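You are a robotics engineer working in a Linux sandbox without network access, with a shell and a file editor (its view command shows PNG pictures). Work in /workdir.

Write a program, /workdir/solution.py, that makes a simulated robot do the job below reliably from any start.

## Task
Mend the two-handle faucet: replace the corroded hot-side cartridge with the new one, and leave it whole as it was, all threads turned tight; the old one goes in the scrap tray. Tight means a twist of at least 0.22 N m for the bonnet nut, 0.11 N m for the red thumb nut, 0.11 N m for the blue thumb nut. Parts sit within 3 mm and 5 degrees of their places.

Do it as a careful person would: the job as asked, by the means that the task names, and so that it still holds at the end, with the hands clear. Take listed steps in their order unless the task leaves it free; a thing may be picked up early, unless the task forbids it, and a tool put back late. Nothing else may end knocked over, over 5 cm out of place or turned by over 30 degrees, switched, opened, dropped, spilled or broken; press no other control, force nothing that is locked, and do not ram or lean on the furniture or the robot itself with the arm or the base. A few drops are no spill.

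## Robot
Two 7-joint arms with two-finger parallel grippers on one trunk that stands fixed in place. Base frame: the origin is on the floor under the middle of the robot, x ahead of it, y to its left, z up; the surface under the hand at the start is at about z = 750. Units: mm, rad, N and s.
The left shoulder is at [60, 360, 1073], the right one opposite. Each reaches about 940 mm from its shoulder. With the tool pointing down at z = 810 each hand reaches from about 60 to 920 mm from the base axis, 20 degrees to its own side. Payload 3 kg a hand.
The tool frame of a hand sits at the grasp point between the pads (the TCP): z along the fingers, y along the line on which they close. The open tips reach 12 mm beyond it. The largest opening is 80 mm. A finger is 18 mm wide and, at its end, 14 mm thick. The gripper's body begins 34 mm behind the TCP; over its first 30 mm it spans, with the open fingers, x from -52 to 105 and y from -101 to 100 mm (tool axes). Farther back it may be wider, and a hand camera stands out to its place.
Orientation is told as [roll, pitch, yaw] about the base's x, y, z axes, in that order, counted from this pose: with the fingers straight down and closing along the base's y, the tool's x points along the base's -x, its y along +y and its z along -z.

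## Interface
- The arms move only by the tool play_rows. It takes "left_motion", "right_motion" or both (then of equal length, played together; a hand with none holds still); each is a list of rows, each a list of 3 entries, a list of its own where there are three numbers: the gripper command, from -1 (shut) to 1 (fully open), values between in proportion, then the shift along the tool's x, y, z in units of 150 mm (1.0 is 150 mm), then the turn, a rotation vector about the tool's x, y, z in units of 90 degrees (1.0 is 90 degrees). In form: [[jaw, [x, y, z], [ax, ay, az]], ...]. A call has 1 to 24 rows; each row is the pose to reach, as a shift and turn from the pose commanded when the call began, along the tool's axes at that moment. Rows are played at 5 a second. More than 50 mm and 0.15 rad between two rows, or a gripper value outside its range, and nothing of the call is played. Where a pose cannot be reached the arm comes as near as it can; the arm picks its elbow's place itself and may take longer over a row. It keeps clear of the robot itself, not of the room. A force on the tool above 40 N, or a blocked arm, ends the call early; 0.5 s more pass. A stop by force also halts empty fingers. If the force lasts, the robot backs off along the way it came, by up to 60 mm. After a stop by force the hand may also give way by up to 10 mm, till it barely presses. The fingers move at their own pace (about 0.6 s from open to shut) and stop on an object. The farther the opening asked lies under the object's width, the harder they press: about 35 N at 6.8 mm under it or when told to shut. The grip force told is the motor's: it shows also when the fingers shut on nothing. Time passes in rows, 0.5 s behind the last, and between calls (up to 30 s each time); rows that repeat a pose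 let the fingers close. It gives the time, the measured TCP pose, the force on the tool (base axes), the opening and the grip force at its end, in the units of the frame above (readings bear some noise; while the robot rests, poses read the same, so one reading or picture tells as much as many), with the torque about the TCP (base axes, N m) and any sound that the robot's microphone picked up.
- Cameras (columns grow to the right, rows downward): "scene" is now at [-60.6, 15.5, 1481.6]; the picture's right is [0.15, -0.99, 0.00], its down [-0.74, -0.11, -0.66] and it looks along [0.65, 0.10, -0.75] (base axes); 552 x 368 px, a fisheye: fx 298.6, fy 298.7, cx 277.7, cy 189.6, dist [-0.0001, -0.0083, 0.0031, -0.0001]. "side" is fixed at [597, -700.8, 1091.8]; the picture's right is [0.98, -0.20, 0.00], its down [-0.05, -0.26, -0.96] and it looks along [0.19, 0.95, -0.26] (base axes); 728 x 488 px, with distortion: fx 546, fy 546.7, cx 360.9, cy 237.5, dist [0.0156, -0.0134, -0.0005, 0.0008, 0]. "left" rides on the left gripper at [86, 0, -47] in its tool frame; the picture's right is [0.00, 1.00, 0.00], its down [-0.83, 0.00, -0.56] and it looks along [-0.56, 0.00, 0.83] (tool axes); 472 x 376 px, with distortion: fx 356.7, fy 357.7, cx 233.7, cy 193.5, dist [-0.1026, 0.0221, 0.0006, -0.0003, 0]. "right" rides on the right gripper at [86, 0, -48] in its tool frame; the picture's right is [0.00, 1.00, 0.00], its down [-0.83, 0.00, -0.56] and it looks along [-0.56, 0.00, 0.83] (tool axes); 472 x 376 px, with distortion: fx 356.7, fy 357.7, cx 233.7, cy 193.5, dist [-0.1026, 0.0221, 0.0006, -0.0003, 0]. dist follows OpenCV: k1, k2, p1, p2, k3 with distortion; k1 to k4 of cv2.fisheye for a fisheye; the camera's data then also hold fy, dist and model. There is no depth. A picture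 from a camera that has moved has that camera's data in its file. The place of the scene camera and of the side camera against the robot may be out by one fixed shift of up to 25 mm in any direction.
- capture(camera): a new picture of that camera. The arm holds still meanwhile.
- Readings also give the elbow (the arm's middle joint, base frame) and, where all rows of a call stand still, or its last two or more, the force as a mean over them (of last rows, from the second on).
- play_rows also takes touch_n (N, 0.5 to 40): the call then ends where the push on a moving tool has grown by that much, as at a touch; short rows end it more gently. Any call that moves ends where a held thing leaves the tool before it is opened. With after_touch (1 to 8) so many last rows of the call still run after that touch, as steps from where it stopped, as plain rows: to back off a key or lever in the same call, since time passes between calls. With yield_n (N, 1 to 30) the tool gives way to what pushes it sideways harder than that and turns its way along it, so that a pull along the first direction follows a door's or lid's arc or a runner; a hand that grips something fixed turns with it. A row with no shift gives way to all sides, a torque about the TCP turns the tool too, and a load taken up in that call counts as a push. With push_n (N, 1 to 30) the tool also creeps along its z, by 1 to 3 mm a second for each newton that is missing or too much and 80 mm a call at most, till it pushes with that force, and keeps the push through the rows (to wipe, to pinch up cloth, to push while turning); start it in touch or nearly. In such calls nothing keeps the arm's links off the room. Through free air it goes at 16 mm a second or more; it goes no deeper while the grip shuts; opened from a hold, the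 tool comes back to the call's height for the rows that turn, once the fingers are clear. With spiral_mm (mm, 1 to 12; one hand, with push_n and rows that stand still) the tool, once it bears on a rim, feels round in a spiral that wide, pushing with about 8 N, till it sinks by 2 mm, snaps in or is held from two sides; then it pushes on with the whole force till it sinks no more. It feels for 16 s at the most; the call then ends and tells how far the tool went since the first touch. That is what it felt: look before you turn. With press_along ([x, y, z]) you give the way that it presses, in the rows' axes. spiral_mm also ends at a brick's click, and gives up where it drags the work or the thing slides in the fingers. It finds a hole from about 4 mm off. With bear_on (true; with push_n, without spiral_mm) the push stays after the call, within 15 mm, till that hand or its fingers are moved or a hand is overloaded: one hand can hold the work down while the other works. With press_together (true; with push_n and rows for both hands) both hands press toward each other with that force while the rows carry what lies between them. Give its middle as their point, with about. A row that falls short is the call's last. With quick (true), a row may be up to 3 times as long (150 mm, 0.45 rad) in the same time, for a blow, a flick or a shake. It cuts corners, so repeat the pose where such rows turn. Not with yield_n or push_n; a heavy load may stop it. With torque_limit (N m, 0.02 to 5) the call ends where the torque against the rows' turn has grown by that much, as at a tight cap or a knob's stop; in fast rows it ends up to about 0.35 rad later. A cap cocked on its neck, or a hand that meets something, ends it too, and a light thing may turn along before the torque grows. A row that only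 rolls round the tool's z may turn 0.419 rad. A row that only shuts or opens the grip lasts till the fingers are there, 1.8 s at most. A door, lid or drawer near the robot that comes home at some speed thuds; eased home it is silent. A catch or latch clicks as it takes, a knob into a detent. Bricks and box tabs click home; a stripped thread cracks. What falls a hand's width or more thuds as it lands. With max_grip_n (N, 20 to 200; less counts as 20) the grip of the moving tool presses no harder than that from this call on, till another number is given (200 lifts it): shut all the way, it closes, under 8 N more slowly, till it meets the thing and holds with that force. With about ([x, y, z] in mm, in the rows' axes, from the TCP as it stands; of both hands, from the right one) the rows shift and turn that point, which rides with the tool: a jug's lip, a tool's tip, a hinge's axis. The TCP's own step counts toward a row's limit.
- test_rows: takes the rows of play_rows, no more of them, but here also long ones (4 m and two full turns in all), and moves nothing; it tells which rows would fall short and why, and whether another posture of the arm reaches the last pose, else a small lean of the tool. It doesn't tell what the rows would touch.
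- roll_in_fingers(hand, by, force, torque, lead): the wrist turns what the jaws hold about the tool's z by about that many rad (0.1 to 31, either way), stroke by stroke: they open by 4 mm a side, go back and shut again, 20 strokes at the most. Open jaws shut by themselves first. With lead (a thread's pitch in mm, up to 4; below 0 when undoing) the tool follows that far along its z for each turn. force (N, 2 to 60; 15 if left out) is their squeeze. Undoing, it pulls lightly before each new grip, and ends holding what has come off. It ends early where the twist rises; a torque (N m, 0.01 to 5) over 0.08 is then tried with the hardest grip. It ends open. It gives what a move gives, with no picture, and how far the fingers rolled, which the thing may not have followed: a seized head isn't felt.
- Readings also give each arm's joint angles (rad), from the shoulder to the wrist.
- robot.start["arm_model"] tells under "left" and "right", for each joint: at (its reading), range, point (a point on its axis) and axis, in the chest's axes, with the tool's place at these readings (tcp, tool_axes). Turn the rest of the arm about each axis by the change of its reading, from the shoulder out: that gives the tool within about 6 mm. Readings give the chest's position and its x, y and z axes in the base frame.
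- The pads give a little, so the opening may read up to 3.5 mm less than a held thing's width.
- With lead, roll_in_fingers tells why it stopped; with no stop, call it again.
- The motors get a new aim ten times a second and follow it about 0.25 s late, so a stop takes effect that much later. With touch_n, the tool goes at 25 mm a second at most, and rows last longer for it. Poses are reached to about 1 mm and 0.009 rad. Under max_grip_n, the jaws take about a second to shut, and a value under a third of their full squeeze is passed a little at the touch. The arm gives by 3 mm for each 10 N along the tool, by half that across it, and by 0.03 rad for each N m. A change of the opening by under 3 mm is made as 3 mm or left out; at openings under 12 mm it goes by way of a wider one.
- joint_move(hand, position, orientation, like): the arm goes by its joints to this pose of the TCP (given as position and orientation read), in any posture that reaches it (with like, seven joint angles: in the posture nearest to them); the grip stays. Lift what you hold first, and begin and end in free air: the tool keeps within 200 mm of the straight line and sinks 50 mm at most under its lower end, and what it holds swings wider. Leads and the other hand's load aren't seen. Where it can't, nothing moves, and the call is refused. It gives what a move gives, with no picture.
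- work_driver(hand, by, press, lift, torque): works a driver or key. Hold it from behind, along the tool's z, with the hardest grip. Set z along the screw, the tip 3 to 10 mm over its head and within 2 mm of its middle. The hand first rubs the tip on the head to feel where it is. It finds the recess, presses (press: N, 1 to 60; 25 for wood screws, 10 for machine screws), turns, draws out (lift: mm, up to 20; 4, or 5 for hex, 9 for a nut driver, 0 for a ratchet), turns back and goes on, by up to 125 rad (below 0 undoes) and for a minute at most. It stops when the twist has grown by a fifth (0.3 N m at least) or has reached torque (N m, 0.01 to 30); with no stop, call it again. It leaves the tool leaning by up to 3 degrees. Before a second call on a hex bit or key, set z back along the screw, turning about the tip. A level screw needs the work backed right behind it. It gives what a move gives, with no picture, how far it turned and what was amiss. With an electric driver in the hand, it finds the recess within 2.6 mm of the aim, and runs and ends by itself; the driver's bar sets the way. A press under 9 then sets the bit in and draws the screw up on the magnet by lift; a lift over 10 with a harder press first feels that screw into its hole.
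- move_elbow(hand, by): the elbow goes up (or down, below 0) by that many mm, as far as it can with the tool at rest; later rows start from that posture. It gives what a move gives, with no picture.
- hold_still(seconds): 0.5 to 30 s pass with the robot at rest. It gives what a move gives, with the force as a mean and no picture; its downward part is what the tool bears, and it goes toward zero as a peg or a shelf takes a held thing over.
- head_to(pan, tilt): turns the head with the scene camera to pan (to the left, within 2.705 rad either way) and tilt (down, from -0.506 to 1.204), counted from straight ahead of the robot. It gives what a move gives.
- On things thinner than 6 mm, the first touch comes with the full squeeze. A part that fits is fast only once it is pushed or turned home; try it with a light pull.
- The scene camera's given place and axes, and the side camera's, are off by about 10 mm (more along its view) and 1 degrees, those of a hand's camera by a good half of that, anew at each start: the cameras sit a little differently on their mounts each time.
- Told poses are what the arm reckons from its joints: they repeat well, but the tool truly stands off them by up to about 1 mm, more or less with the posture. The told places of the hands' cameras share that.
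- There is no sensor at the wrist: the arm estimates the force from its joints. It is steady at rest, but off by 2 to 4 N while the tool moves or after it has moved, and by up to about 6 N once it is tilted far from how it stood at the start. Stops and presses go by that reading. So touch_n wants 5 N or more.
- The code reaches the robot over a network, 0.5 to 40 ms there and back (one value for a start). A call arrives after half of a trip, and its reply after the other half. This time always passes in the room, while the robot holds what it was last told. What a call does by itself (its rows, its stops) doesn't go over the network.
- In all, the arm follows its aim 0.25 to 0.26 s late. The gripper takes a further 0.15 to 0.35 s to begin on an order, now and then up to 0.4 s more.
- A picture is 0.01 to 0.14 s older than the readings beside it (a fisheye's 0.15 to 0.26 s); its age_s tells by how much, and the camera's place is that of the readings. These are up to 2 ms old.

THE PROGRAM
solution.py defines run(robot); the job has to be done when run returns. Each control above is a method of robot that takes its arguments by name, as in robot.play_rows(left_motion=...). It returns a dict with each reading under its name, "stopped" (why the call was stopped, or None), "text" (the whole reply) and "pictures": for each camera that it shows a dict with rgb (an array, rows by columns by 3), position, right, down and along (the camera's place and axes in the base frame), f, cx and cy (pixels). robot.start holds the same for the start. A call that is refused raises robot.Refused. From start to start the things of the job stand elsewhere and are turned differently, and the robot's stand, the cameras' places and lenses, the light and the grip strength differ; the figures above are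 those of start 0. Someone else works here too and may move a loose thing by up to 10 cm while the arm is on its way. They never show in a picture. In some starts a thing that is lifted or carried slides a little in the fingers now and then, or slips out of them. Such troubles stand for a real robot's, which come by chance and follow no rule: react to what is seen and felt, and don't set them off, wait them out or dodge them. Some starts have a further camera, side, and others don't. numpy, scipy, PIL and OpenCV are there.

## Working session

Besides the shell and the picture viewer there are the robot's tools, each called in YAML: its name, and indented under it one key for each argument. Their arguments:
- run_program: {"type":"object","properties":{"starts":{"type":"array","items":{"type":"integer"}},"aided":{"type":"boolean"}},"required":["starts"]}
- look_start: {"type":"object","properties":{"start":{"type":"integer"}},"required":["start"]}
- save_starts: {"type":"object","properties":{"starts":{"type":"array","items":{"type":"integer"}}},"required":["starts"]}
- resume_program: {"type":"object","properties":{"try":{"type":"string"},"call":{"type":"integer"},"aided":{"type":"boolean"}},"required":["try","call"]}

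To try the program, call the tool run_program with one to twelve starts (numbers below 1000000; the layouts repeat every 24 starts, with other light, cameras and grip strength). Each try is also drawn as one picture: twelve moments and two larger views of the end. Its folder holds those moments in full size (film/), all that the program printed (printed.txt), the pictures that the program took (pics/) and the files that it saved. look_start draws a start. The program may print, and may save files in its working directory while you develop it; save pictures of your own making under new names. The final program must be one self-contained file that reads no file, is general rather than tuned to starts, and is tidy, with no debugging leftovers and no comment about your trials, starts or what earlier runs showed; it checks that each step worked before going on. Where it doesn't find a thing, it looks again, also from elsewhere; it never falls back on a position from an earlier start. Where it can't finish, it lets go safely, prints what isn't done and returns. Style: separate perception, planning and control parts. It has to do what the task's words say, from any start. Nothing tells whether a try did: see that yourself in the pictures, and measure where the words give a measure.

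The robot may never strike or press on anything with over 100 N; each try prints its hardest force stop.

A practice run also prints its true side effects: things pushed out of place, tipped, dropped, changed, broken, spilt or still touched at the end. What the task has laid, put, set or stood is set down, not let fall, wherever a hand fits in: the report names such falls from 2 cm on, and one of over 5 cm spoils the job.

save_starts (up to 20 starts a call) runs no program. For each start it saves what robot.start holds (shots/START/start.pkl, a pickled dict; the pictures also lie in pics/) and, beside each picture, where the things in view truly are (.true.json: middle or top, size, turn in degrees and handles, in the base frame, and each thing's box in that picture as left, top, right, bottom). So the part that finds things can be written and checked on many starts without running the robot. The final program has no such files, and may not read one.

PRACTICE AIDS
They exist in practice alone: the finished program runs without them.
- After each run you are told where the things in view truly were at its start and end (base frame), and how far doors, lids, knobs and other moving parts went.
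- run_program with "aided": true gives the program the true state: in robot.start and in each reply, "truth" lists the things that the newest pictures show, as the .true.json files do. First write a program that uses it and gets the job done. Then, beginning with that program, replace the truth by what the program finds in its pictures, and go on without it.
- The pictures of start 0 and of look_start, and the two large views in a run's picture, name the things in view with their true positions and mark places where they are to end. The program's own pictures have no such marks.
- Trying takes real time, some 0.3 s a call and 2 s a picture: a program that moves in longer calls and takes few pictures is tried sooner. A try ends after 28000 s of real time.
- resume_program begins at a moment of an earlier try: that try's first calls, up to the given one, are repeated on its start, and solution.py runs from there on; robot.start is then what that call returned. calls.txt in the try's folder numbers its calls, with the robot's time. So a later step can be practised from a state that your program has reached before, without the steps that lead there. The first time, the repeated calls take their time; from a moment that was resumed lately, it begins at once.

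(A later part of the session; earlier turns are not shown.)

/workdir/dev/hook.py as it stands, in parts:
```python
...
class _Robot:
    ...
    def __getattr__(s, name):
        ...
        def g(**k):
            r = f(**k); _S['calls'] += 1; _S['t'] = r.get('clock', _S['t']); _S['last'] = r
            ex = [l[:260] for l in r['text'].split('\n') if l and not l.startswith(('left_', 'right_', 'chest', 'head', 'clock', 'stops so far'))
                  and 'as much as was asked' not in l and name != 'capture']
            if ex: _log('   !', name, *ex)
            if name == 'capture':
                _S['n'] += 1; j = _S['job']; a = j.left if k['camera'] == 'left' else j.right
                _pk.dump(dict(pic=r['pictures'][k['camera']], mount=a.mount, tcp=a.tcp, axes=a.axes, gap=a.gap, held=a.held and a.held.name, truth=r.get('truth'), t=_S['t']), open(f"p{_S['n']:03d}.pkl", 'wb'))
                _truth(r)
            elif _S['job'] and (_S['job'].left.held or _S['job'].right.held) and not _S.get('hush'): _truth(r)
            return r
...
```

```bash
cd /workdir && for s in 3 5 7 9 11 16 22; do echo "== $s"; grep -v '^ *$' runs/011_start$s/printed.txt | grep -E '!| X |Stopped' | cut -c1-330; done
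```

```text
== 3
   2.1 #1    ! play_rows left joints allow a turn about the tool's z of: [4.014, -2.094]
   3.2 #3    ! play_rows left joints allow a turn about the tool's z of: [4.189, -1.92]
   5.0 #5    ! play_rows left joints allow a turn about the tool's z of: [5.76, -0.349]
   5.9 #6    ! play_rows left joints allow a turn about the tool's z of: [5.76, -0.524]
   7.0 #8    ! play_rows left joints allow a turn about the tool's z of: [5.76, -0.524]
   9.3 #10    ! play_rows left joints allow a turn about the tool's z of: [2.618, -3.665]
  10.1 #11    ! play_rows left joints allow a turn about the tool's z of: [2.618, -3.665]
  11.1 #13    ! play_rows left joints allow a turn about the tool's z of: [2.618, -3.665]
  11.9 #14    ! play_rows left joints allow a turn about the tool's z of: [2.618, -3.665]
  13.3 #16    ! play_rows left joints allow a turn about the tool's z of: [1.047, -5.236]
  14.2 #17    ! play_rows left joints allow a turn about the tool's z of: [1.047, -5.236]
  15.6 #19    ! play_rows left joints allow a turn about the tool's z of: [1.047, -5.236]
  17.0 #20    ! play_rows left joints allow a turn about the tool's z of: [1.047, -5.236]
  17.8 #21    ! play_rows left joints allow a turn about the tool's z of: [1.047, -5.236]
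  19.0 #22    ! play_rows left joints allow a turn about the tool's z of: [1.047, -5.236]
  19.7 #23    ! play_rows left joints allow a turn about the tool's z of: [1.047, -5.236]
  20.9 #24    ! play_rows left joints allow a turn about the tool's z of: [0.873, -5.236]
  23.2 #25    ! play_rows left joints allow a turn about the tool's z of: [3.84, -2.269]
  24.3 #26    ! play_rows left joints allow a turn about the tool's z of: [4.014, -2.094]
  26.4 #28    ! play_rows left joints allow a turn about the tool's z of: [3.665, -2.094]
  27.5 #30    ! play_rows left joints allow a turn about the tool's z of: [3.665, -2.094]
  29.0 #32    ! play_rows left joints allow a turn about the tool's z of: [3.665, -1.92]
  31.2 #34    ! play_rows left joints allow a turn about the tool's z of: [3.491, -2.269]
  33.4 #36    ! play_rows left joints allow a turn about the tool's z of: [0.349, -5.411]
  35.5 #37    ! play_rows left joints allow a turn about the tool's z of: [0.873, -5.236]
  36.6 #39    ! play_rows left joints allow a turn about the tool's z of: [0.873, -5.411]
  37.9 #40    ! play_rows left joints allow a turn about the tool's z of: [0.873, -5.411]
  39.4 #41    ! play_rows left joints allow a turn about the tool's z of: [0.873, -5.411]
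  40.1 #42    ! play_rows left joints allow a turn about the tool's z of: [1.047, -5.236]
  40.9 #43    ! play_rows left joints allow a turn about the tool's z of: [1.222, -5.061]
  41.6 #44    ! play_rows left joints allow a turn about the tool's z of: [1.396, -4.887]
  42.3 #45    ! play_rows left joints allow a turn about the tool's z of: [1.571, -4.712]
  43.1 #46    ! play_rows left joints allow a turn about the tool's z of: [1.745, -4.538]
  45.6 #47    ! play_rows left joints allow a turn about the tool's z of: [5.585, -0.698]
  47.2 #48    ! play_rows left joints allow a turn about the tool's z of: [5.585, -0.698]
  50.2 #49    ! play_rows left joints allow a turn about the tool's z of: [0.873, -5.411]
  51.6 #50    ! play_rows left joints allow a turn about the tool's z of: [0.873, -5.411]
  52.3 #51    ! play_rows left joints allow a turn about the tool's z of: [1.047, -5.236]
  53.1 #52    ! play_rows left joints allow a turn about the tool's z of: [1.222, -5.061]
  53.8 #53    ! play_rows left joints allow a turn about the tool's z of: [1.396, -4.887]
  54.5 #54    ! play_rows left joints allow a turn about the tool's z of: [1.571, -4.712]
  55.3 #55    ! play_rows left joints allow a turn about the tool's z of: [1.745, -4.538]
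  57.8 #56    ! play_rows left joints allow a turn about the tool's z of: [5.585, -0.698]
  58.8 #57    ! play_rows left joints allow a turn about the tool's z of: [5.585, -0.698]
  61.8 #58    ! play_rows left joints allow a turn about the tool's z of: [0.873, -5.411]
  63.4 #59    ! play_rows left joints allow a turn about the tool's z of: [0.873, -5.411]
  64.1 #60    ! play_rows left joints allow a turn about the tool's z of: [1.047, -5.236]
  64.8 #61    ! play_rows left joints allow a turn about the tool's z of: [1.222, -5.061]
  65.6 #62    ! play_rows left joints allow a turn about the tool's z of: [1.396, -4.887]
  66.3 #63    ! play_rows left joints allow a turn about the tool's z of: [1.571, -4.712]
  67.0 #64    ! play_rows left joints allow a turn about the tool's z of: [1.745, -4.538]
  69.6 #65    ! play_rows left joints allow a turn about the tool's z of: [5.585, -0.698]
  71.0 #66    ! play_rows left joints allow a turn about the tool's z of: [5.585, -0.698]
  74.0 #67    ! play_rows left joints allow a turn about the tool's z of: [0.873, -5.411]
  75.5 #68    ! play_rows left joints allow a turn about the tool's z of: [0.873, -5.411]
  76.3 #69    ! play_rows left joints allow a turn about the tool's z of: [1.047, -5.236]
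  77.0 #70    ! play_rows left joints allow a turn about the tool's z of: [1.222, -5.061]
  77.7 #71    ! play_rows left joints allow a turn about the tool's z of: [1.396, -4.887]
  78.5 #72    ! play_rows left joints allow a turn about the tool's z of: [1.571, -4.712]
  79.2 #73    ! play_rows left joints allow a turn about the tool's z of: [1.745, -4.538]
  81.8 #74    ! play_rows left joints allow a turn about the tool's z of: [5.585, -0.698]
  82.5 #75    ! play_rows left joints allow a turn about the tool's z of: [5.585, -0.698]
  83.2 #76    ! play_rows left joints allow a turn about the tool's z of: [5.585, -0.698]
  84.4 #77    ! play_rows left joints allow a turn about the tool's z of: [5.585, -0.698]
  87.5 #78    ! play_rows left joints allow a turn about the tool's z of: [0.873, -5.411]
  89.0 #79    ! play_rows left joints allow a turn about the tool's z of: [0.873, -5.411]
  89.7 #80    ! play_rows left joints allow a turn about the tool's z of: [1.047, -5.236]
  90.5 #81    ! play_rows left joints allow a turn about the tool's z of: [1.222, -5.061]
  91.2 #82    ! play_rows left joints allow a turn about the tool's z of: [1.396, -4.887]
  91.9 #83    ! play_rows left joints allow a turn about the tool's z of: [1.571, -4.712]
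  92.7 #84    ! play_rows left joints allow a turn about the tool's z of: [1.745, -4.538]
  95.2 #85    ! play_rows left joints allow a turn about the tool's z of: [5.585, -0.698]
  95.9 #86    ! play_rows left joints allow a turn about the tool's z of: [5.585, -0.698]
  96.7 #87    ! play_rows left joints allow a turn about the tool's z of: [5.585, -0.698]
  97.6 #88    ! play_rows left joints allow a turn about the tool's z of: [5.585, -0.698]
  99.1 #89    ! play_rows left joints allow a turn about the tool's z of: [4.189, -2.094]
 100.6 #90    ! play_rows left joints allow a turn about the tool's z of: [4.014, -2.443]
 102.1 #91    ! play_rows left joints allow a turn about the tool's z of: [4.538, -2.443]
 103.6 #92    ! play_rows left joints allow a turn about the tool's z of: [4.538, -2.443]
 104.7 #93    ! play_rows left joints allow a turn about the tool's z of: [4.538, -2.443]
 105.6 #94    ! play_rows left joints allow a turn about the tool's z of: [4.538, -2.443]
 107.0 #95    ! play_rows left joints allow a turn about the tool's z of: [4.014, -2.443]
 108.3 #96    ! play_rows left joints allow a turn about the tool's z of: [4.189, -2.094]
 109.7 #98    ! play_rows left joints allow a turn about the tool's z of: [4.189, -2.094]
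 111.2 #99    ! play_rows left joints allow a turn about the tool's z of: [4.189, -2.094]
 112.8 #100    ! play_rows left joints allow a turn about the tool's z of: [4.189, -2.094]
 113.5 #101    ! play_rows left joints allow a turn about the tool's z of: [4.189, -2.094]
 114.3 #102    ! play_rows left joints allow a turn about the tool's z of: [4.189, -2.094]
 115.8 #103    ! play_rows left joints allow a turn about the tool's z of: [4.189, -2.094]
 118.3 #104    ! play_rows left joints allow a turn about the tool's z of: [3.84, -2.618]
 120.4 #105    ! play_rows left joints allow a turn about the tool's z of: [4.363, -2.618]
 121.9 #106    ! play_rows left joints allow a turn about the tool's z of: [4.363, -2.618]
 122.8 #107    ! play_rows left joints allow a turn about the tool's z of: [4.363, -2.618]
 123.8 #108    ! play_rows left joints allow a turn about the tool's z of: [4.363, -2.618]
 125.1 #109    ! play_rows left joints allow a turn about the tool's z of: [3.665, -2.094]
 126.4 #110    ! play_rows left joints allow a turn about the tool's z of: [5.236, -0.524]
 128.1 #111    ! play_rows left joints allow a turn about the tool's z of: [5.585, -0.873]
 129.7 #113    ! play_rows left joints allow a turn about the tool's z of: [5.585, -0.873]
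 131.8 #114    ! play_rows left joints allow a turn about the tool's z of: [5.585, -0.873]
 133.4 #115    ! play_rows left joints allow a turn about the tool's z of: [5.585, -1.047]
 135.2 #116    ! play_rows left joints allow a turn about the tool's z of: [5.585, -1.047]
 135.9 #117    ! play_rows left joints allow a turn about the tool's z of: [5.585, -1.047]
 136.6 #118    ! play_rows left joints allow a turn about the tool's z of: [5.585, -1.047]
 138.8 #119    ! play_rows left joints allow a turn about the tool's z of: [5.585, -0.873]
 140.9 #120    ! play_rows left joints allow a turn about the tool's z of: [4.538, -1.222]
 142.2 #121    ! play_rows left joints allow a turn about the tool's z of: [5.411, -1.396]
 143.7 #122    ! play_rows left joints allow a turn about the tool's z of: [5.411, -1.396]
 144.8 #123    ! play_rows left joints allow a turn about the tool's z of: [5.411, -1.396]
 145.8 #124    ! play_rows left joints allow a turn about the tool's z of: [5.411, -1.396]
 147.1 #125    ! play_rows left joints allow a turn about the tool's z of: [4.538, -1.222]
 149.6 #126    ! play_rows left joints allow a turn about the tool's z of: [6.283, -0.698]
 150.6 #128    ! play_rows left joints allow a turn about the tool's z of: [6.283, -0.698]
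 152.7 #129    ! play_rows left joints allow a turn about the tool's z of: [6.109, -0.698]
 154.0 #130    ! play_rows left joints allow a turn about the tool's z of: [6.109, -0.873]
 155.5 #131    ! play_rows left joints allow a turn about the tool's z of: [6.109, -0.873]
 156.3 #132    ! play_rows left joints allow a turn about the tool's z of: [6.283, -0.698]
 157.0 #133    ! play_rows left joints allow a turn about the tool's z of: [6.283, -0.698]
 157.8 #134    ! play_rows left joints allow a turn about the tool's z of: [6.283, -0.698]
 158.5 #135    ! play_rows left joints allow a turn about the tool's z of: [6.283, -0.524]
 159.2 #136    ! play_rows left joints allow a turn about the tool's z of: [6.283, -0.524]
 160.4 #137    ! play_rows left joints allow a turn about the tool's z of: [6.283, -0.524]
 162.5 #138    ! play_rows left joints allow a turn about the tool's z of: [5.411, -1.047]
 164.0 #139    ! play_rows left joints allow a turn about the tool's z of: [5.411, -1.047]
 164.8 #140    ! play_rows left joints allow a turn about the tool's z of: [5.411, -1.047]
 165.5 #141    ! play_rows left joints allow a turn about the tool's z of: [5.585, -0.873]
 166.2 #142    ! play_rows left joints allow a turn about the tool's z of: [5.934, -0.873]
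 167.0 #143    ! play_rows left joints allow a turn about the tool's z of: [6.109, -0.873]
 168.5 #144    ! play_rows left joints allow a turn about the tool's z of: [6.283, -0.524]
 169.7 #145    ! play_rows left joints allow a turn about the tool's z of: [6.283, -0.524]
 171.8 #146    ! play_rows left joints allow a turn about the tool's z of: [5.411, -1.047]
 173.3 #147    ! play_rows left joints allow a turn about the tool's z of: [5.411, -1.047]
 174.1 #148    ! play_rows left joints allow a turn about the tool's z of: [5.411, -1.047]
 174.8 #149    ! play_rows left joints allow a turn about the tool's z of: [5.585, -0.873]
 175.6 #150    ! play_rows left joints allow a turn about the tool's z of: [5.934, -0.873]
 176.3 #151    ! play_rows left joints allow a turn about the tool's z of: [6.109, -0.873]
 177.8 #152    ! play_rows left joints allow a turn about the tool's z of: [6.283, -0.524]
 179.0 #153    ! play_rows left joints allow a turn about the tool's z of: [6.283, -0.524]
 181.1 #154    ! play_rows left joints allow a turn about the tool's z of: [5.411, -1.047]
 182.6 #155    ! play_rows left joints allow a turn about the tool's z of: [5.411, -1.047]
 183.4 #156    ! play_rows left joints allow a turn about the tool's z of: [5.411, -1.047]
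 184.1 #157    ! play_rows left joints allow a turn about the tool's z of: [5.585, -0.873]
 184.8 #158    ! play_rows left joints allow a turn about the tool's z of: [5.934, -0.873]
 185.8 #159    ! play_rows left joints allow a turn about the tool's z of: [6.109, -0.873]
 187.3 #160    ! play_rows left joints allow a turn about the tool's z of: [6.283, -0.524]
 188.5 #161    ! play_rows left joints allow a turn about the tool's z of: [6.283, -0.524]
 190.6 #162    ! play_rows left joints allow a turn about the tool's z of: [5.411, -1.047]
 192.1 #163    ! play_rows left joints allow a turn about the tool's z of: [5.411, -1.047]
 192.9 #164    ! play_rows left joints allow a turn about the tool's z of: [5.411, -1.047]
 193.6 #165    ! play_rows left joints allow a turn about the tool's z of: [5.585, -0.873]
 194.5 #166    ! play_rows left joints allow a turn about the tool's z of: [5.934, -0.873]
 195.3 #167    ! play_rows left joints allow a turn about the tool's z of: [6.109, -0.873]
 196.8 #168    ! play_rows left joints allow a turn about the tool's z of: [6.283, -0.524]
 198.2 #169    ! play_rows left joints allow a turn about the tool's z of: [6.283, -0.524]
 200.3 #170    ! play_rows left joints allow a turn about the tool's z of: [5.411, -1.047]
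 201.7 #171    ! play_rows left joints allow a turn about the tool's z of: [5.411, -1.047]
 202.4 #172    ! play_rows left joints allow a turn about the tool's z of: [5.411, -1.047]
 203.1 #173    ! play_rows left joints allow a turn about the tool's z of: [5.585, -0.873]
 203.8 #174    ! play_rows left joints allow a turn about the tool's z of: [5.934, -0.873]
 204.6 #175    ! play_rows left joints allow a turn about the tool's z of: [6.109, -0.873]
 206.1 #176    ! play_rows left joints allow a turn about the tool's z of: [6.283, -0.524]
 207.7 #177    ! play_rows left joints allow a turn about the tool's z of: [6.283, -0.524]
 210.0 #178    ! play_rows left joints allow a turn about the tool's z of: [5.411, -1.047]
 211.3 #179    ! play_rows left joints allow a turn about the tool's z of: [5.411, -1.047]
 212.0 #180    ! play_rows left joints allow a turn about the tool's z of: [5.411, -1.047]
 212.8 #181    ! play_rows left joints allow a turn about the tool's z of: [5.585, -0.873]
 213.5 #182    ! play_rows left joints allow a turn about the tool's z of: [5.934, -0.873]
< truncated lines 168-1834 >
...w a turn about the tool's z of: [5.934, -0.698]
 163.4 #137    ! play_rows left joints allow a turn about the tool's z of: [6.109, -0.698]
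 165.0 #138    ! play_rows left joints allow a turn about the tool's z of: [6.283, -0.349]
 166.5 #139    ! play_rows left joints allow a turn about the tool's z of: [6.283, -0.349]
 168.7 #140    ! play_rows left joints allow a turn about the tool's z of: [5.411, -0.873]
 170.4 #141    ! play_rows left joints allow a turn about the tool's z of: [5.411, -0.873]
 171.2 #142    ! play_rows left joints allow a turn about the tool's z of: [5.585, -0.873]
 171.9 #143    ! play_rows left joints allow a turn about the tool's z of: [5.76, -0.698]
 172.7 #144    ! play_rows left joints allow a turn about the tool's z of: [5.934, -0.698]
 173.4 #145    ! play_rows left joints allow a turn about the tool's z of: [6.109, -0.698]
 174.9 #146    ! play_rows left joints allow a turn about the tool's z of: [6.283, -0.349]
 175.9 #147    ! play_rows left joints allow a turn about the tool's z of: [6.283, -0.349]
 178.0 #148    ! play_rows left joints allow a turn about the tool's z of: [5.411, -0.873]
 180.0 #149    ! play_rows left joints allow a turn about the tool's z of: [5.411, -0.873]
 180.7 #150    ! play_rows left joints allow a turn about the tool's z of: [5.585, -0.873]
 181.5 #151    ! play_rows left joints allow a turn about the tool's z of: [5.76, -0.698]
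 182.2 #152    ! play_rows left joints allow a turn about the tool's z of: [5.934, -0.698]
 183.0 #153    ! play_rows left joints allow a turn about the tool's z of: [6.109, -0.698]
 184.5 #154    ! play_rows left joints allow a turn about the tool's z of: [6.283, -0.349]
 185.7 #155    ! play_rows left joints allow a turn about the tool's z of: [6.283, -0.349]
 187.8 #156    ! play_rows left joints allow a turn about the tool's z of: [5.411, -0.873]
 189.6 #157    ! play_rows left joints allow a turn about the tool's z of: [5.411, -0.873]
 190.3 #158    ! play_rows left joints allow a turn about the tool's z of: [5.585, -0.873]
 191.0 #159    ! play_rows left joints allow a turn about the tool's z of: [5.76, -0.698]
 191.8 #160    ! play_rows left joints allow a turn about the tool's z of: [5.934, -0.698]
 192.5 #161    ! play_rows left joints allow a turn about the tool's z of: [6.109, -0.698]
 194.1 #162    ! play_rows left joints allow a turn about the tool's z of: [6.283, -0.349]
 195.2 #163    ! play_rows left joints allow a turn about the tool's z of: [6.283, -0.349]
 197.4 #164    ! play_rows left joints allow a turn about the tool's z of: [5.411, -0.873]
 199.3 #165    ! play_rows left joints allow a turn about the tool's z of: [5.411, -0.873]
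 200.1 #166    ! play_rows left joints allow a turn about the tool's z of: [5.585, -0.873]
 200.8 #167    ! play_rows left joints allow a turn about the tool's z of: [5.76, -0.698]
 201.6 #168    ! play_rows left joints allow a turn about the tool's z of: [5.934, -0.698]
 202.3 #169    ! play_rows left joints allow a turn about the tool's z of: [6.109, -0.698]
 203.9 #170    ! play_rows left joints allow a turn about the tool's z of: [6.283, -0.349]
 204.8 #171    ! play_rows left joints allow a turn about the tool's z of: [6.283, -0.349]
 206.9 #172    ! play_rows left joints allow a turn about the tool's z of: [5.411, -0.873]
 208.7 #173    ! play_rows left joints allow a turn about the tool's z of: [5.411, -0.873]
 209.4 #174    ! play_rows left joints allow a turn about the tool's z of: [5.585, -0.873]
 210.2 #175    ! play_rows left joints allow a turn about the tool's z of: [5.76, -0.698]
 210.9 #176    ! play_rows left joints allow a turn about the tool's z of: [5.934, -0.698]
 211.7 #177    ! play_rows left joints allow a turn about the tool's z of: [6.109, -0.698]
 213.2 #178    ! play_rows left joints allow a turn about the tool's z of: [6.283, -0.349]
 214.4 #179    ! play_rows left joints allow a turn about the tool's z of: [6.283, -0.349]
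 216.5 #180    ! play_rows left joints allow a turn about the tool's z of: [5.411, -0.873]
 218.8 #181    ! play_rows left joints allow a turn about the tool's z of: [5.411, -0.873]
 219.5 #182    ! play_rows left joints allow a turn about the tool's z of: [5.585, -0.873]
 220.3 #183    ! play_rows left joints allow a turn about the tool's z of: [5.76, -0.698]
 221.0 #184    ! play_rows left joints allow a turn about the tool's z of: [5.934, -0.698]
 221.8 #185    ! play_rows left joints allow a turn about the tool's z of: [6.109, -0.698]
 223.3 #186    ! play_rows left joints allow a turn about the tool's z of: [6.283, -0.349]
 224.5 #187    ! play_rows left joints allow a turn about the tool's z of: [6.283, -0.349]
 226.6 #188    ! play_rows left joints allow a turn about the tool's z of: [5.411, -0.873]
 228.7 #189    ! play_rows left joints allow a turn about the tool's z of: [5.411, -0.873]
 229.5 #190    ! play_rows left joints allow a turn about the tool's z of: [5.585, -0.873]
 230.2 #191    ! play_rows left joints allow a turn about the tool's z of: [5.76, -0.698]
 231.1 #192    ! play_rows left joints allow a turn about the tool's z of: [5.934, -0.698]
 231.8 #193    ! play_rows left joints allow a turn about the tool's z of: [6.109, -0.698]
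 233.4 #194    ! play_rows left joints allow a turn about the tool's z of: [6.283, -0.349]
 234.5 #195    ! play_rows left joints allow a turn about the tool's z of: [6.283, -0.349]
 236.7 #196    ! play_rows left joints allow a turn about the tool's z of: [5.411, -0.873]
 238.6 #197    ! play_rows left joints allow a turn about the tool's z of: [5.411, -0.873]
 239.4 #198    ! play_rows left joints allow a turn about the tool's z of: [5.585, -0.873]
 240.1 #199    ! play_rows left joints allow a turn about the tool's z of: [5.76, -0.698]
 240.9 #200    ! play_rows left joints allow a turn about the tool's z of: [5.934, -0.698]
 241.6 #201    ! play_rows left joints allow a turn about the tool's z of: [6.109, -0.698]
 243.2 #202    ! play_rows left joints allow a turn about the tool's z of: [6.283, -0.349]
 244.4 #203    ! play_rows left joints allow a turn about the tool's z of: [6.283, -0.349]
 246.5 #204    ! play_rows left joints allow a turn about the tool's z of: [5.411, -0.873]
 248.3 #205    ! play_rows left joints allow a turn about the tool's z of: [5.411, -0.873]
 249.0 #206    ! play_rows left joints allow a turn about the tool's z of: [5.585, -0.873]
 249.8 #207    ! play_rows left joints allow a turn about the tool's z of: [5.76, -0.698]
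 250.5 #208    ! play_rows left joints allow a turn about the tool's z of: [5.934, -0.698]
 251.3 #209    ! play_rows left joints allow a turn about the tool's z of: [6.109, -0.698]
 252.8 #210    ! play_rows left joints allow a turn about the tool's z of: [6.283, -0.349]
 254.0 #211    ! play_rows left joints allow a turn about the tool's z of: [6.283, -0.349]
 256.1 #212    ! play_rows left joints allow a turn about the tool's z of: [5.411, -0.873]
 257.6 #213    ! play_rows left joints allow a turn about the tool's z of: [5.411, -0.873]
 258.4 #214    ! play_rows left joints allow a turn about the tool's z of: [5.585, -0.873]
 259.1 #215    ! play_rows left joints allow a turn about the tool's z of: [5.76, -0.698]
 259.9 #216    ! play_rows left joints allow a turn about the tool's z of: [5.934, -0.698]
 260.6 #217    ! play_rows left joints allow a turn about the tool's z of: [6.109, -0.698]
 262.2 #218    ! play_rows left joints allow a turn about the tool's z of: [6.283, -0.349]
 263.3 #219    ! play_rows left joints allow a turn about the tool's z of: [6.283, -0.349]
 265.5 #220    ! play_rows left joints allow a turn about the tool's z of: [5.411, -0.873]
 267.4 #221    ! play_rows left joints allow a turn about the tool's z of: [5.411, -0.873]
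 268.2 #222    ! play_rows left joints allow a turn about the tool's z of: [5.585, -0.873]
 268.9 #223    ! play_rows left joints allow a turn about the tool's z of: [5.76, -0.698]
 269.7 #224    ! play_rows left joints allow a turn about the tool's z of: [5.934, -0.698]
 270.4 #225    ! play_rows left joints allow a turn about the tool's z of: [6.109, -0.698]
 272.1 #226    ! play_rows left joints allow a turn about the tool's z of: [6.283, -0.349]
 273.0 #227    ! play_rows left joints allow a turn about the tool's z of: [6.283, -0.349]
 275.2 #228    ! play_rows left joints allow a turn about the tool's z of: [5.411, -0.873]
 276.9 #229    ! play_rows left joints allow a turn about the tool's z of: [5.411, -0.873]
 277.7 #230    ! play_rows left joints allow a turn about the tool's z of: [5.585, -0.873]
 278.4 #231    ! play_rows left joints allow a turn about the tool's z of: [5.76, -0.698]
 279.2 #232    ! play_rows left joints allow a turn about the tool's z of: [5.934, -0.698]
 279.9 #233    ! play_rows left joints allow a turn about the tool's z of: [6.109, -0.698]
 281.4 #234    ! play_rows left joints allow a turn about the tool's z of: [6.283, -0.349]
 282.4 #235    ! play_rows left joints allow a turn about the tool's z of: [6.283, -0.349]
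 284.5 #236    ! play_rows left joints allow a turn about the tool's z of: [5.411, -0.873]
 286.8 #237    ! play_rows left joints allow a turn about the tool's z of: [5.411, -0.873]
 287.5 #238    ! play_rows left joints allow a turn about the tool's z of: [5.585, -0.873]
 288.3 #239    ! play_rows left joints allow a turn about the tool's z of: [5.76, -0.698]
 289.0 #240    ! play_rows left joints allow a turn about the tool's z of: [5.934, -0.698]
 289.8 #241    ! play_rows left joints allow a turn about the tool's z of: [6.109, -0.698]
 291.3 #242    ! play_rows left joints allow a turn about the tool's z of: [6.283, -0.349]
 292.5 #243    ! play_rows left joints allow a turn about the tool's z of: [6.283, -0.349]
 294.6 #244    ! play_rows left joints allow a turn about the tool's z of: [5.411, -0.873]
 296.8 #245    ! play_rows left joints allow a turn about the tool's z of: [5.411, -0.873]
 297.5 #246    ! play_rows left joints allow a turn about the tool's z of: [5.585, -0.873]
 298.2 #247    ! play_rows left joints allow a turn about the tool's z of: [5.76, -0.698]
 299.0 #248    ! play_rows left joints allow a turn about the tool's z of: [5.934, -0.698]
 300.2 #249    ! play_rows left joints allow a turn about the tool's z of: [6.109, -0.698]
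 301.8 #250    ! play_rows left joints allow a turn about the tool's z of: [6.283, -0.349]
 302.9 #251    ! play_rows left joints allow a turn about the tool's z of: [6.283, -0.349]
 305.2 #252    ! play_rows left joints allow a turn about the tool's z of: [5.411, -0.873]
 307.0 #253    ! play_rows left joints allow a turn about the tool's z of: [5.411, -0.873]
 307.7 #254    ! play_rows left joints allow a turn about the tool's z of: [5.585, -0.873]
 308.5 #255    ! play_rows left joints allow a turn about the tool's z of: [5.76, -0.698]
 309.2 #256    ! play_rows left joints allow a turn about the tool's z of: [5.934, -0.698]
 309.9 #257    ! play_rows left joints allow a turn about the tool's z of: [6.109, -0.698]
 311.5 #258    ! play_rows left joints allow a turn about the tool's z of: [6.283, -0.349]
 312.6 #259    ! play_rows left joints allow a turn about the tool's z of: [6.283, -0.349]
 314.9 #260    ! play_rows left joints allow a turn about the tool's z of: [5.411, -0.873]
 316.8 #261    ! play_rows left joints allow a turn about the tool's z of: [5.411, -0.873]
 317.6 #262    ! play_rows left joints allow a turn about the tool's z of: [5.585, -0.873]
 318.3 #263    ! play_rows left joints allow a turn about the tool's z of: [5.76, -0.698]
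 319.1 #264    ! play_rows left joints allow a turn about the tool's z of: [5.934, -0.698]
 319.8 #265    ! play_rows left joints allow a turn about the tool's z of: [6.283, -0.698]
 321.4 #266    ! play_rows left joints allow a turn about the tool's z of: [6.283, -0.349]
 322.3 #267    ! play_rows left joints allow a turn about the tool's z of: [6.283, -0.349]
 324.5 #268    ! play_rows left joints allow a turn about the tool's z of: [5.411, -0.873]
 326.4 #269    ! play_rows left joints allow a turn about the tool's z of: [5.411, -0.873]
 327.2 #270    ! play_rows left joints allow a turn about the tool's z of: [5.585, -0.873]
 327.9 #271    ! play_rows left joints allow a turn about the tool's z of: [5.76, -0.698]
 328.7 #272    ! play_rows left joints allow a turn about the tool's z of: [5.934, -0.698]
 329.4 #273    ! play_rows left joints allow a turn about the tool's z of: [6.283, -0.698]
 330.9 #274    ! play_rows left joints allow a turn about the tool's z of: [6.283, -0.349]
 331.7 #275    ! play_rows left joints allow a turn about the tool's z of: [6.283, -0.349]
 332.4 #276    ! play_rows left joints allow a turn about the tool's z of: [6.283, -0.349]
 334.4 #277    ! play_rows left joints allow a turn about the tool's z of: [6.283, -0.175]
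 336.4 #278    ! play_rows left joints allow a turn about the tool's z of: [5.934, -1.047]
 337.7 #279    ! play_rows left joints allow a turn about the tool's z of: [5.934, -1.222]
 338.8 #280    ! play_rows left joints allow a turn about the tool's z of: [5.934, -1.222]
 339.8 #281    ! play_rows left joints allow a turn about the tool's z of: [5.934, -1.222]
 340.9 #282    ! play_rows left joints allow a turn about the tool's z of: [5.934, -1.222]
 341.9 #283    ! play_rows left joints allow a turn about the tool's z of: [5.934, -1.222]
 343.7 #284    ! play_rows left joints allow a turn about the tool's z of: [6.109, -0.873]
 349.2 #285    ! play_rows left joints allow a turn about the tool's z of: [2.618, -3.316]
 350.3 #287    ! play_rows left joints allow a turn about the tool's z of: [2.793, -3.491]
 352.4 #288    ! play_rows left joints allow a turn about the tool's z of: [2.793, -3.491]
 354.1 #289    ! play_rows left joints allow a turn about the tool's z of: [2.793, -3.491]
 354.9 #290    ! play_rows left joints allow a turn about the tool's z of: [2.793, -3.491]
 355.6 #291    ! play_rows left joints allow a turn about the tool's z of: [2.793, -3.491]
 357.8 #292    ! play_rows left joints allow a turn about the tool's z of: [2.618, -3.316]
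 361.7 #293    ! play_rows left hand out of reach, approached as far as the arm can: row 7 (row 7: the arm would meet the other arm; short by 28.0 mm and 0.0 rad) left joints allow a turn about the tool's z of: [3.142, -1.047]
 363.2 #294   X set_down Trouble the left arm cannot reach that far
Stopped: the left arm cannot reach that far. Not done: take out the old cartridge; put the old cartridge in the scrap tray; fit the new cartridge; fit and tighten the bonnet nut; fit the trim cover; fit the handle; fit and tighten the red thumb nut; check the height of the hot side; make sure that the blue thumb nut is tight.
 364.7 #295    ! play_rows left hand out of reach, approached as far as the arm can: row 1 (row 1: the arm would meet the other arm; short by 10.0 mm and 0.0 rad) left joints allow a turn about the tool's z of: [3.142, -0.349]
```

```bash
cd /workdir && sed -i "s/and 'as much as was asked' not in l and/and 'as much as was asked' not in l and 'joints allow' not in l and/" dev/hook.py && cat > dev/lg.sh <<'EOF'
# usage: lg.sh run start  -> filtered log
sed -E 's/ ?(left|right) joints allow a turn[^]]*\]//' /workdir/runs/$1_start$2/printed.txt | grep -vE '^ *$|! play_rows *$|^ +(File|~|job|self|arm|try|raise)|Traceback' | sed -E 's/ +/ /g' | cut -c1-${3:-200}
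EOF
for s in 3 5 7 9 11 16; do echo "== $s"; bash dev/lg.sh 011 $s 260| grep -E '!| X |Stopped' ; done
```

```text
== 3
 367.9 #304 ! play_rows stopped in row 4 (right hand): the force on the tool passed its limit at 42 N (the readings are from after the stop) (hand on the other arm); the commanded pose is now the measured one
Stopped: stopped in row 4 (right hand): the force on the tool passed its limit at 42 N (the readings are from after the stop) (hand on the other arm); the commanded pose is now the measured one. Not done: put the old cartridge in the scrap tray; fit the new ca
 368.9 #305 ! play_rows stopped in row 3 (right hand): the force on the tool passed its limit at 40 N (the readings are from after the stop); the commanded pose is now the measured one
== 5
 335.9 #279 ! play_rows stopped in row 4 (left hand): the force on the tool passed its limit at 40 N (the readings are from after the stop); the commanded pose is now the measured one
 337.4 #280 X set_down Trouble stopped in row 4 (left hand): the force on the tool passed its limit at 40 N (the readings are from after the stop); the commanded pose is now the measured one
Stopped: stopped in row 4 (left hand): the force on the tool passed its limit at 40 N (the readings are from after the stop); the commanded pose is now the measured one. Not done: take off the bonnet nut; take out the old cartridge; put the old cartridge in th
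== 7
 331.1 #280 ! play_rows stopped in row 1 (left hand): the force on the tool passed its limit at 40 N (the readings are from after the stop); the commanded pose is now the measured one
 332.6 #281 X feel Trouble stopped in row 1 (left hand): the force on the tool passed its limit at 40 N (the readings are from after the stop); the commanded pose is now the measured one
 332.6 #281 X set_down Trouble stopped in row 1 (left hand): the force on the tool passed its limit at 40 N (the readings are from after the stop); the commanded pose is now the measured one
Stopped: stopped in row 1 (left hand): the force on the tool passed its limit at 40 N (the readings are from after the stop); the commanded pose is now the measured one. Not done: take off the bonnet nut; take out the old cartridge; put the old cartridge in th
== 9
 368.2 #315 ! play_rows right hand out of reach, approached as far as the arm can: row 4 (row 4: joint 7 at its end (1 is at the shoulder); short by 0.0 mm and 0.175 rad)
Stopped: the right arm cannot reach that far. Not done: put the old cartridge in the scrap tray; fit the new cartridge; fit and tighten the bonnet nut; fit the trim cover; fit the handle; fit and tighten the red thumb nut; check the height of the hot side; mak
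== 11
 344.5 #279 ! play_rows stopped in row 4 (left hand): the force on the tool passed its limit at 40 N (the readings are from after the stop); the commanded pose is now the measured one
 346.1 #280 X set_down Trouble stopped in row 4 (left hand): the force on the tool passed its limit at 40 N (the readings are from after the stop); the commanded pose is now the measured one
Stopped: stopped in row 4 (left hand): the force on the tool passed its limit at 40 N (the readings are from after the stop); the commanded pose is now the measured one. Not done: take off the bonnet nut; take out the old cartridge; put the old cartridge in th
== 16
 380.4 #315 ! play_rows right hand out of reach, approached as far as the arm can: row 4 (row 4: joint 7 at its end (1 is at the shoulder); short by 0.0 mm and 0.175 rad)
Stopped: the right arm cannot reach that far. Not done: put the old cartridge in the scrap tray; fit the new cartridge; fit and tighten the bonnet nut; fit the trim cover; fit the handle; fit and tighten the red thumb nut; check the height of the hot side; mak
```

```bash
cd /workdir && bash dev/lg.sh 011 3 | grep -v stroke | grep -A60 'STEP take out the old' | head -50; echo; bash dev/lg.sh 011 9 | grep -A60 'STEP put the old' | head -60
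```

```text
 342.9 #288 STEP take out the old cartridge rt=1258
 349.6 #291 best_match S3green [773.6 162.2 801.8] 8 -> ([772.9 162.5 801.8],0.73) p17
 352.8 #293 feel L P[772.9 162.5 849.8]y-90 -> True pt=[772.1 162.8 849.2] e=[-0.8 0.3 -0.6] lead=0.0 gap=26.6 F=[ 1.4 0.9 -0.8] Mz=0.04
 354.3 #294 close_on L old cartridge [772.9 162.5 801.8] -90.04 20.00 -> True pt=[772. 162.5 849.2] e=[-0.9 0.3 -0.6] lead=0.3 gap=11.5 F=[ 1.5 1. -0.9] Mz=0.03 hang=47.4
 355.8 #296 pulls_free L -> True pt=[771.7 162.7 855.2] e=[-1.2 0.5 -0.6] lead=0.3 gap=11.5 F=[ 0.5 0.6 -1.8] Mz=0.06
 355.8 #296 T corroded (772,162,844 y-90 t0)
 357.9 #297 T corroded (773,162,931 y-90 t0)
 360.1 #298 T corroded (621,-97,932 y-90 t0)
 361.4 #299 T corroded (620,-98,801 y-90 t0)
 362.9 #300 feel L P[622.7 -97.4 791.2]y-90 -> False pt=[619.8 -97. 797.5] e=[-2.9 0.4 0. ] lead=0.3 gap=11.5 F=[-0.6 1.4 0.2] Mz=0.14
 362.9 #300 T corroded (619,-98,787 y-90 t0)
 365.2 #302 set_down L old cartridge [622.7 -97.4 749.8] -90.04 -> None pt=[619.7 -96.7 841.2] e=[-3. 0.4 -0.4] lead=0.0 gap=26.6 F=[ 1.1 1.5 -2.5] Mz=0.1 hang=47.4
 365.2 #302 STEP put the old cartridge in the scrap tray rt=1309
 367.9 #304 ! play_rows stopped in row 4 (right hand): the force on the tool passed its limit at 42 N (the readings are from after the stop) (hand on the other arm); the commanded pose is now the meas
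Stopped: stopped in row 4 (right hand): the force on the tool passed its limit at 42 N (the readings are from after the stop) (hand on the other arm); the commanded pose is now the measured one. Not d
 368.9 #305 ! play_rows stopped in row 3 (right hand): the force on the tool passed its limit at 40 N (the readings are from after the stop); the commanded pose is now the measured one
<run_path>.Trouble: stopped in row 3 (right hand): the force on the tool passed its limit at 40 N (the readings are from after the stop); the commanded pose is now the measured one
<run_path>.Trouble: stopped in row 3 (right hand): the force on the tool passed its limit at 40 N (the readings are from after the stop); the commanded pose is now the measured one
 368.9 #305 END rt=1316

 345.8 #296 STEP put the old cartridge in the scrap tray rt=1316
 354.2 #301 best_match S3green [617.5 -95.8 749.8] 30 -> ([624.6 -94.7 749.8],0.72) p15
 356.2 #303 best_match S3green [624.6 -94.7 749.8] 30 -> ([623.8 -93.1 749.8],0.74) p16
 359.3 #306 best_match S3green [622.7 -94.9 749.8] 30 -> ([616.1 -91.4 749.8],0.81) p17
 360.4 #308 best_match S3green [617.7 -96.4 749.8] 10 -> ([618.3 -96.3 749.8],0.82) p18
 363.4 #311 best_match S3green [617.7 -96.3 749.8] 10 -> ([617.9 -96.2 749.8],0.80) p19
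 365.1 #314 best_match S3green [617.8 -96.3 749.8] 10 -> ([618. -96.4 749.8],0.80) p20
 368.2 #315 ! play_rows right hand out of reach, approached as far as the arm can: row 4 (row 4: joint 7 at its end (1 is at the shoulder); short by 0.0 mm and 0.175 rad)
Stopped: the right arm cannot reach that far. Not done: put the old cartridge in the scrap tray; fit the new cartridge; fit and tighten the bonnet nut; fit the trim cover; fit the handle; fit and tigh
 373.8 #319 END rt=1381
```

```bash
cd /workdir && for s in 5 7 11; do echo "== $s"; bash dev/lg.sh 011 $s | grep -B7 -m1 '! play'; done; grep -h 'right joints allow' runs/011_start9/printed.txt | cut -c1-120; ls runs/011_start5/film; grep -h 'right joints allow' runs/011_start16/printed.txt | cut -c1-120 | head -3
```

```text
== 5
 318.9 #266 T bonnet nu(772,212,822 y-112 t0)
 328.9 #274 stroke L 144.87 1.50 -> True pt=[771.5 212.5 823.5] e=[-1.5 0.3 -1.7] lead=0.0 gap=34.7 F=[0.3 0.1 0.3] Mz=0.1
 328.9 #274 T bonnet nu(772,212,822 y-52 t0)
 330.4 #276 pulls_free L -> True pt=[771.5 212.5 829.1] e=[-1.5 0.3 -2.1] lead=0.0 gap=34.7 F=[-0.3 -0.8 -0.5] Mz=0.1
 330.4 #276 T bonnet nu(771,212,828 y-52 t0)
 332.4 #277 T bonnet nu(772,212,904 y-52 t1)
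 334.3 #278 T bonnet nu(602,392,905 y-107 t0)
 335.9 #279 ! play_rows stopped in row 4 (left hand): the force on the tool passed its limit at 40 N (the readings are from after the stop); the commanded pose is now the measured one
== 7
 322.6 #274 stroke L 144.85 1.50 -> True pt=[771.8 161.6 823.7] e=[-1.9 0.9 -2.3] lead=0.0 gap=34.6 F=[2. 0.3 2.3] Mz=-0.11
 322.6 #274 T bonnet nu(771,162,822 y-51 t0)
 324.1 #276 pulls_free L -> True pt=[771.7 161. 829.4] e=[-2. 0.3 -2.6] lead=0.0 gap=34.6 F=[ 0.3 -0.7 0.3] Mz=-0.06
 324.1 #276 T bonnet nu(771,161,828 y-51 t0)
 326.0 #277 T bonnet nu(771,162,904 y-51 t0)
 328.4 #278 T bonnet nu(602,442,905 y-106 t0)
 329.8 #279 T bonnet nu(603,443,774 y-106 t0)
 331.1 #280 ! play_rows stopped in row 1 (left hand): the force on the tool passed its limit at 40 N (the readings are from after the stop); the commanded pose is now the measured one
== 11
 327.0 #266 T bonnet nu(772,262,822 y-109 t0)
 336.9 #274 stroke L 145.15 1.50 -> True pt=[772. 260.2 824.4] e=[-0.7 -0.1 -2. ] lead=0.0 gap=34.7 F=[ 2.5 -0.3 -0.2] Mz=-0.38
 336.9 #274 T bonnet nu(772,262,822 y-49 t0)
 339.0 #276 pulls_free L -> True pt=[771.3 261.3 830. ] e=[-1.4 1. -2.4] lead=0.0 gap=34.7 F=[-0.9 1.3 0.2] Mz=-0.32
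 339.0 #276 T bonnet nu(772,263,828 y-50 t1)
 340.9 #277 T bonnet nu(772,263,904 y-50 t1)
 342.9 #278 T bonnet nu(641,441,905 y-105 t1)
 344.5 #279 ! play_rows stopped in row 4 (left hand): the force on the tool passed its limit at 40 N (the readings are from after the stop); the commanded pose is now the measured one
 354.2 #300    ! play_rows right joints allow a turn about the tool's z of: [2.269, -4.014]
 356.2 #302    ! play_rows right joints allow a turn about the tool's z of: [2.443, -4.014]
 357.7 #304    ! play_rows right joints allow a turn about the tool's z of: [4.014, -2.443]
 359.3 #305    ! play_rows right joints allow a turn about the tool's z of: [3.84, -2.443]
 360.4 #307    ! play_rows right joints allow a turn about the tool's z of: [4.363, -2.443]
 362.7 #309    ! play_rows right joints allow a turn about the tool's z of: [1.222, -5.585]
 363.4 #310    ! play_rows right joints allow a turn about the tool's z of: [1.222, -5.585]
 364.4 #312    ! play_rows right joints allow a turn about the tool's z of: [0.698, -5.236]
 365.1 #313    ! play_rows right joints allow a turn about the tool's z of: [0.698, -5.236]
 368.2 #315    ! play_rows right hand out of reach, approached as far as the arm can: row 4 (row 4: joint 7 at its end (
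 369.9 #317    ! play_rows right joints allow a turn about the tool's z of: [0.0, -5.76]
 371.7 #318    ! play_rows right joints allow a turn about the tool's z of: [2.269, -3.84]
 373.8 #319    ! play_rows right joints allow a turn about the tool's z of: [2.967, -3.316]
00_0s.png
01_22s.png
02_40s.png
03_64s.png
04_86s.png
05_108s.png
06_128s.png
07_159s.png
08_197s.png
09_244s.png
10_286s.png
11_344s.png
 367.8 #300    ! play_rows right joints allow a turn about the tool's z of: [2.269, -4.014]
 369.1 #302    ! play_rows right joints allow a turn about the tool's z of: [2.443, -4.014]
 370.6 #304    ! play_rows right joints allow a turn about the tool's z of: [4.014, -2.443]
```

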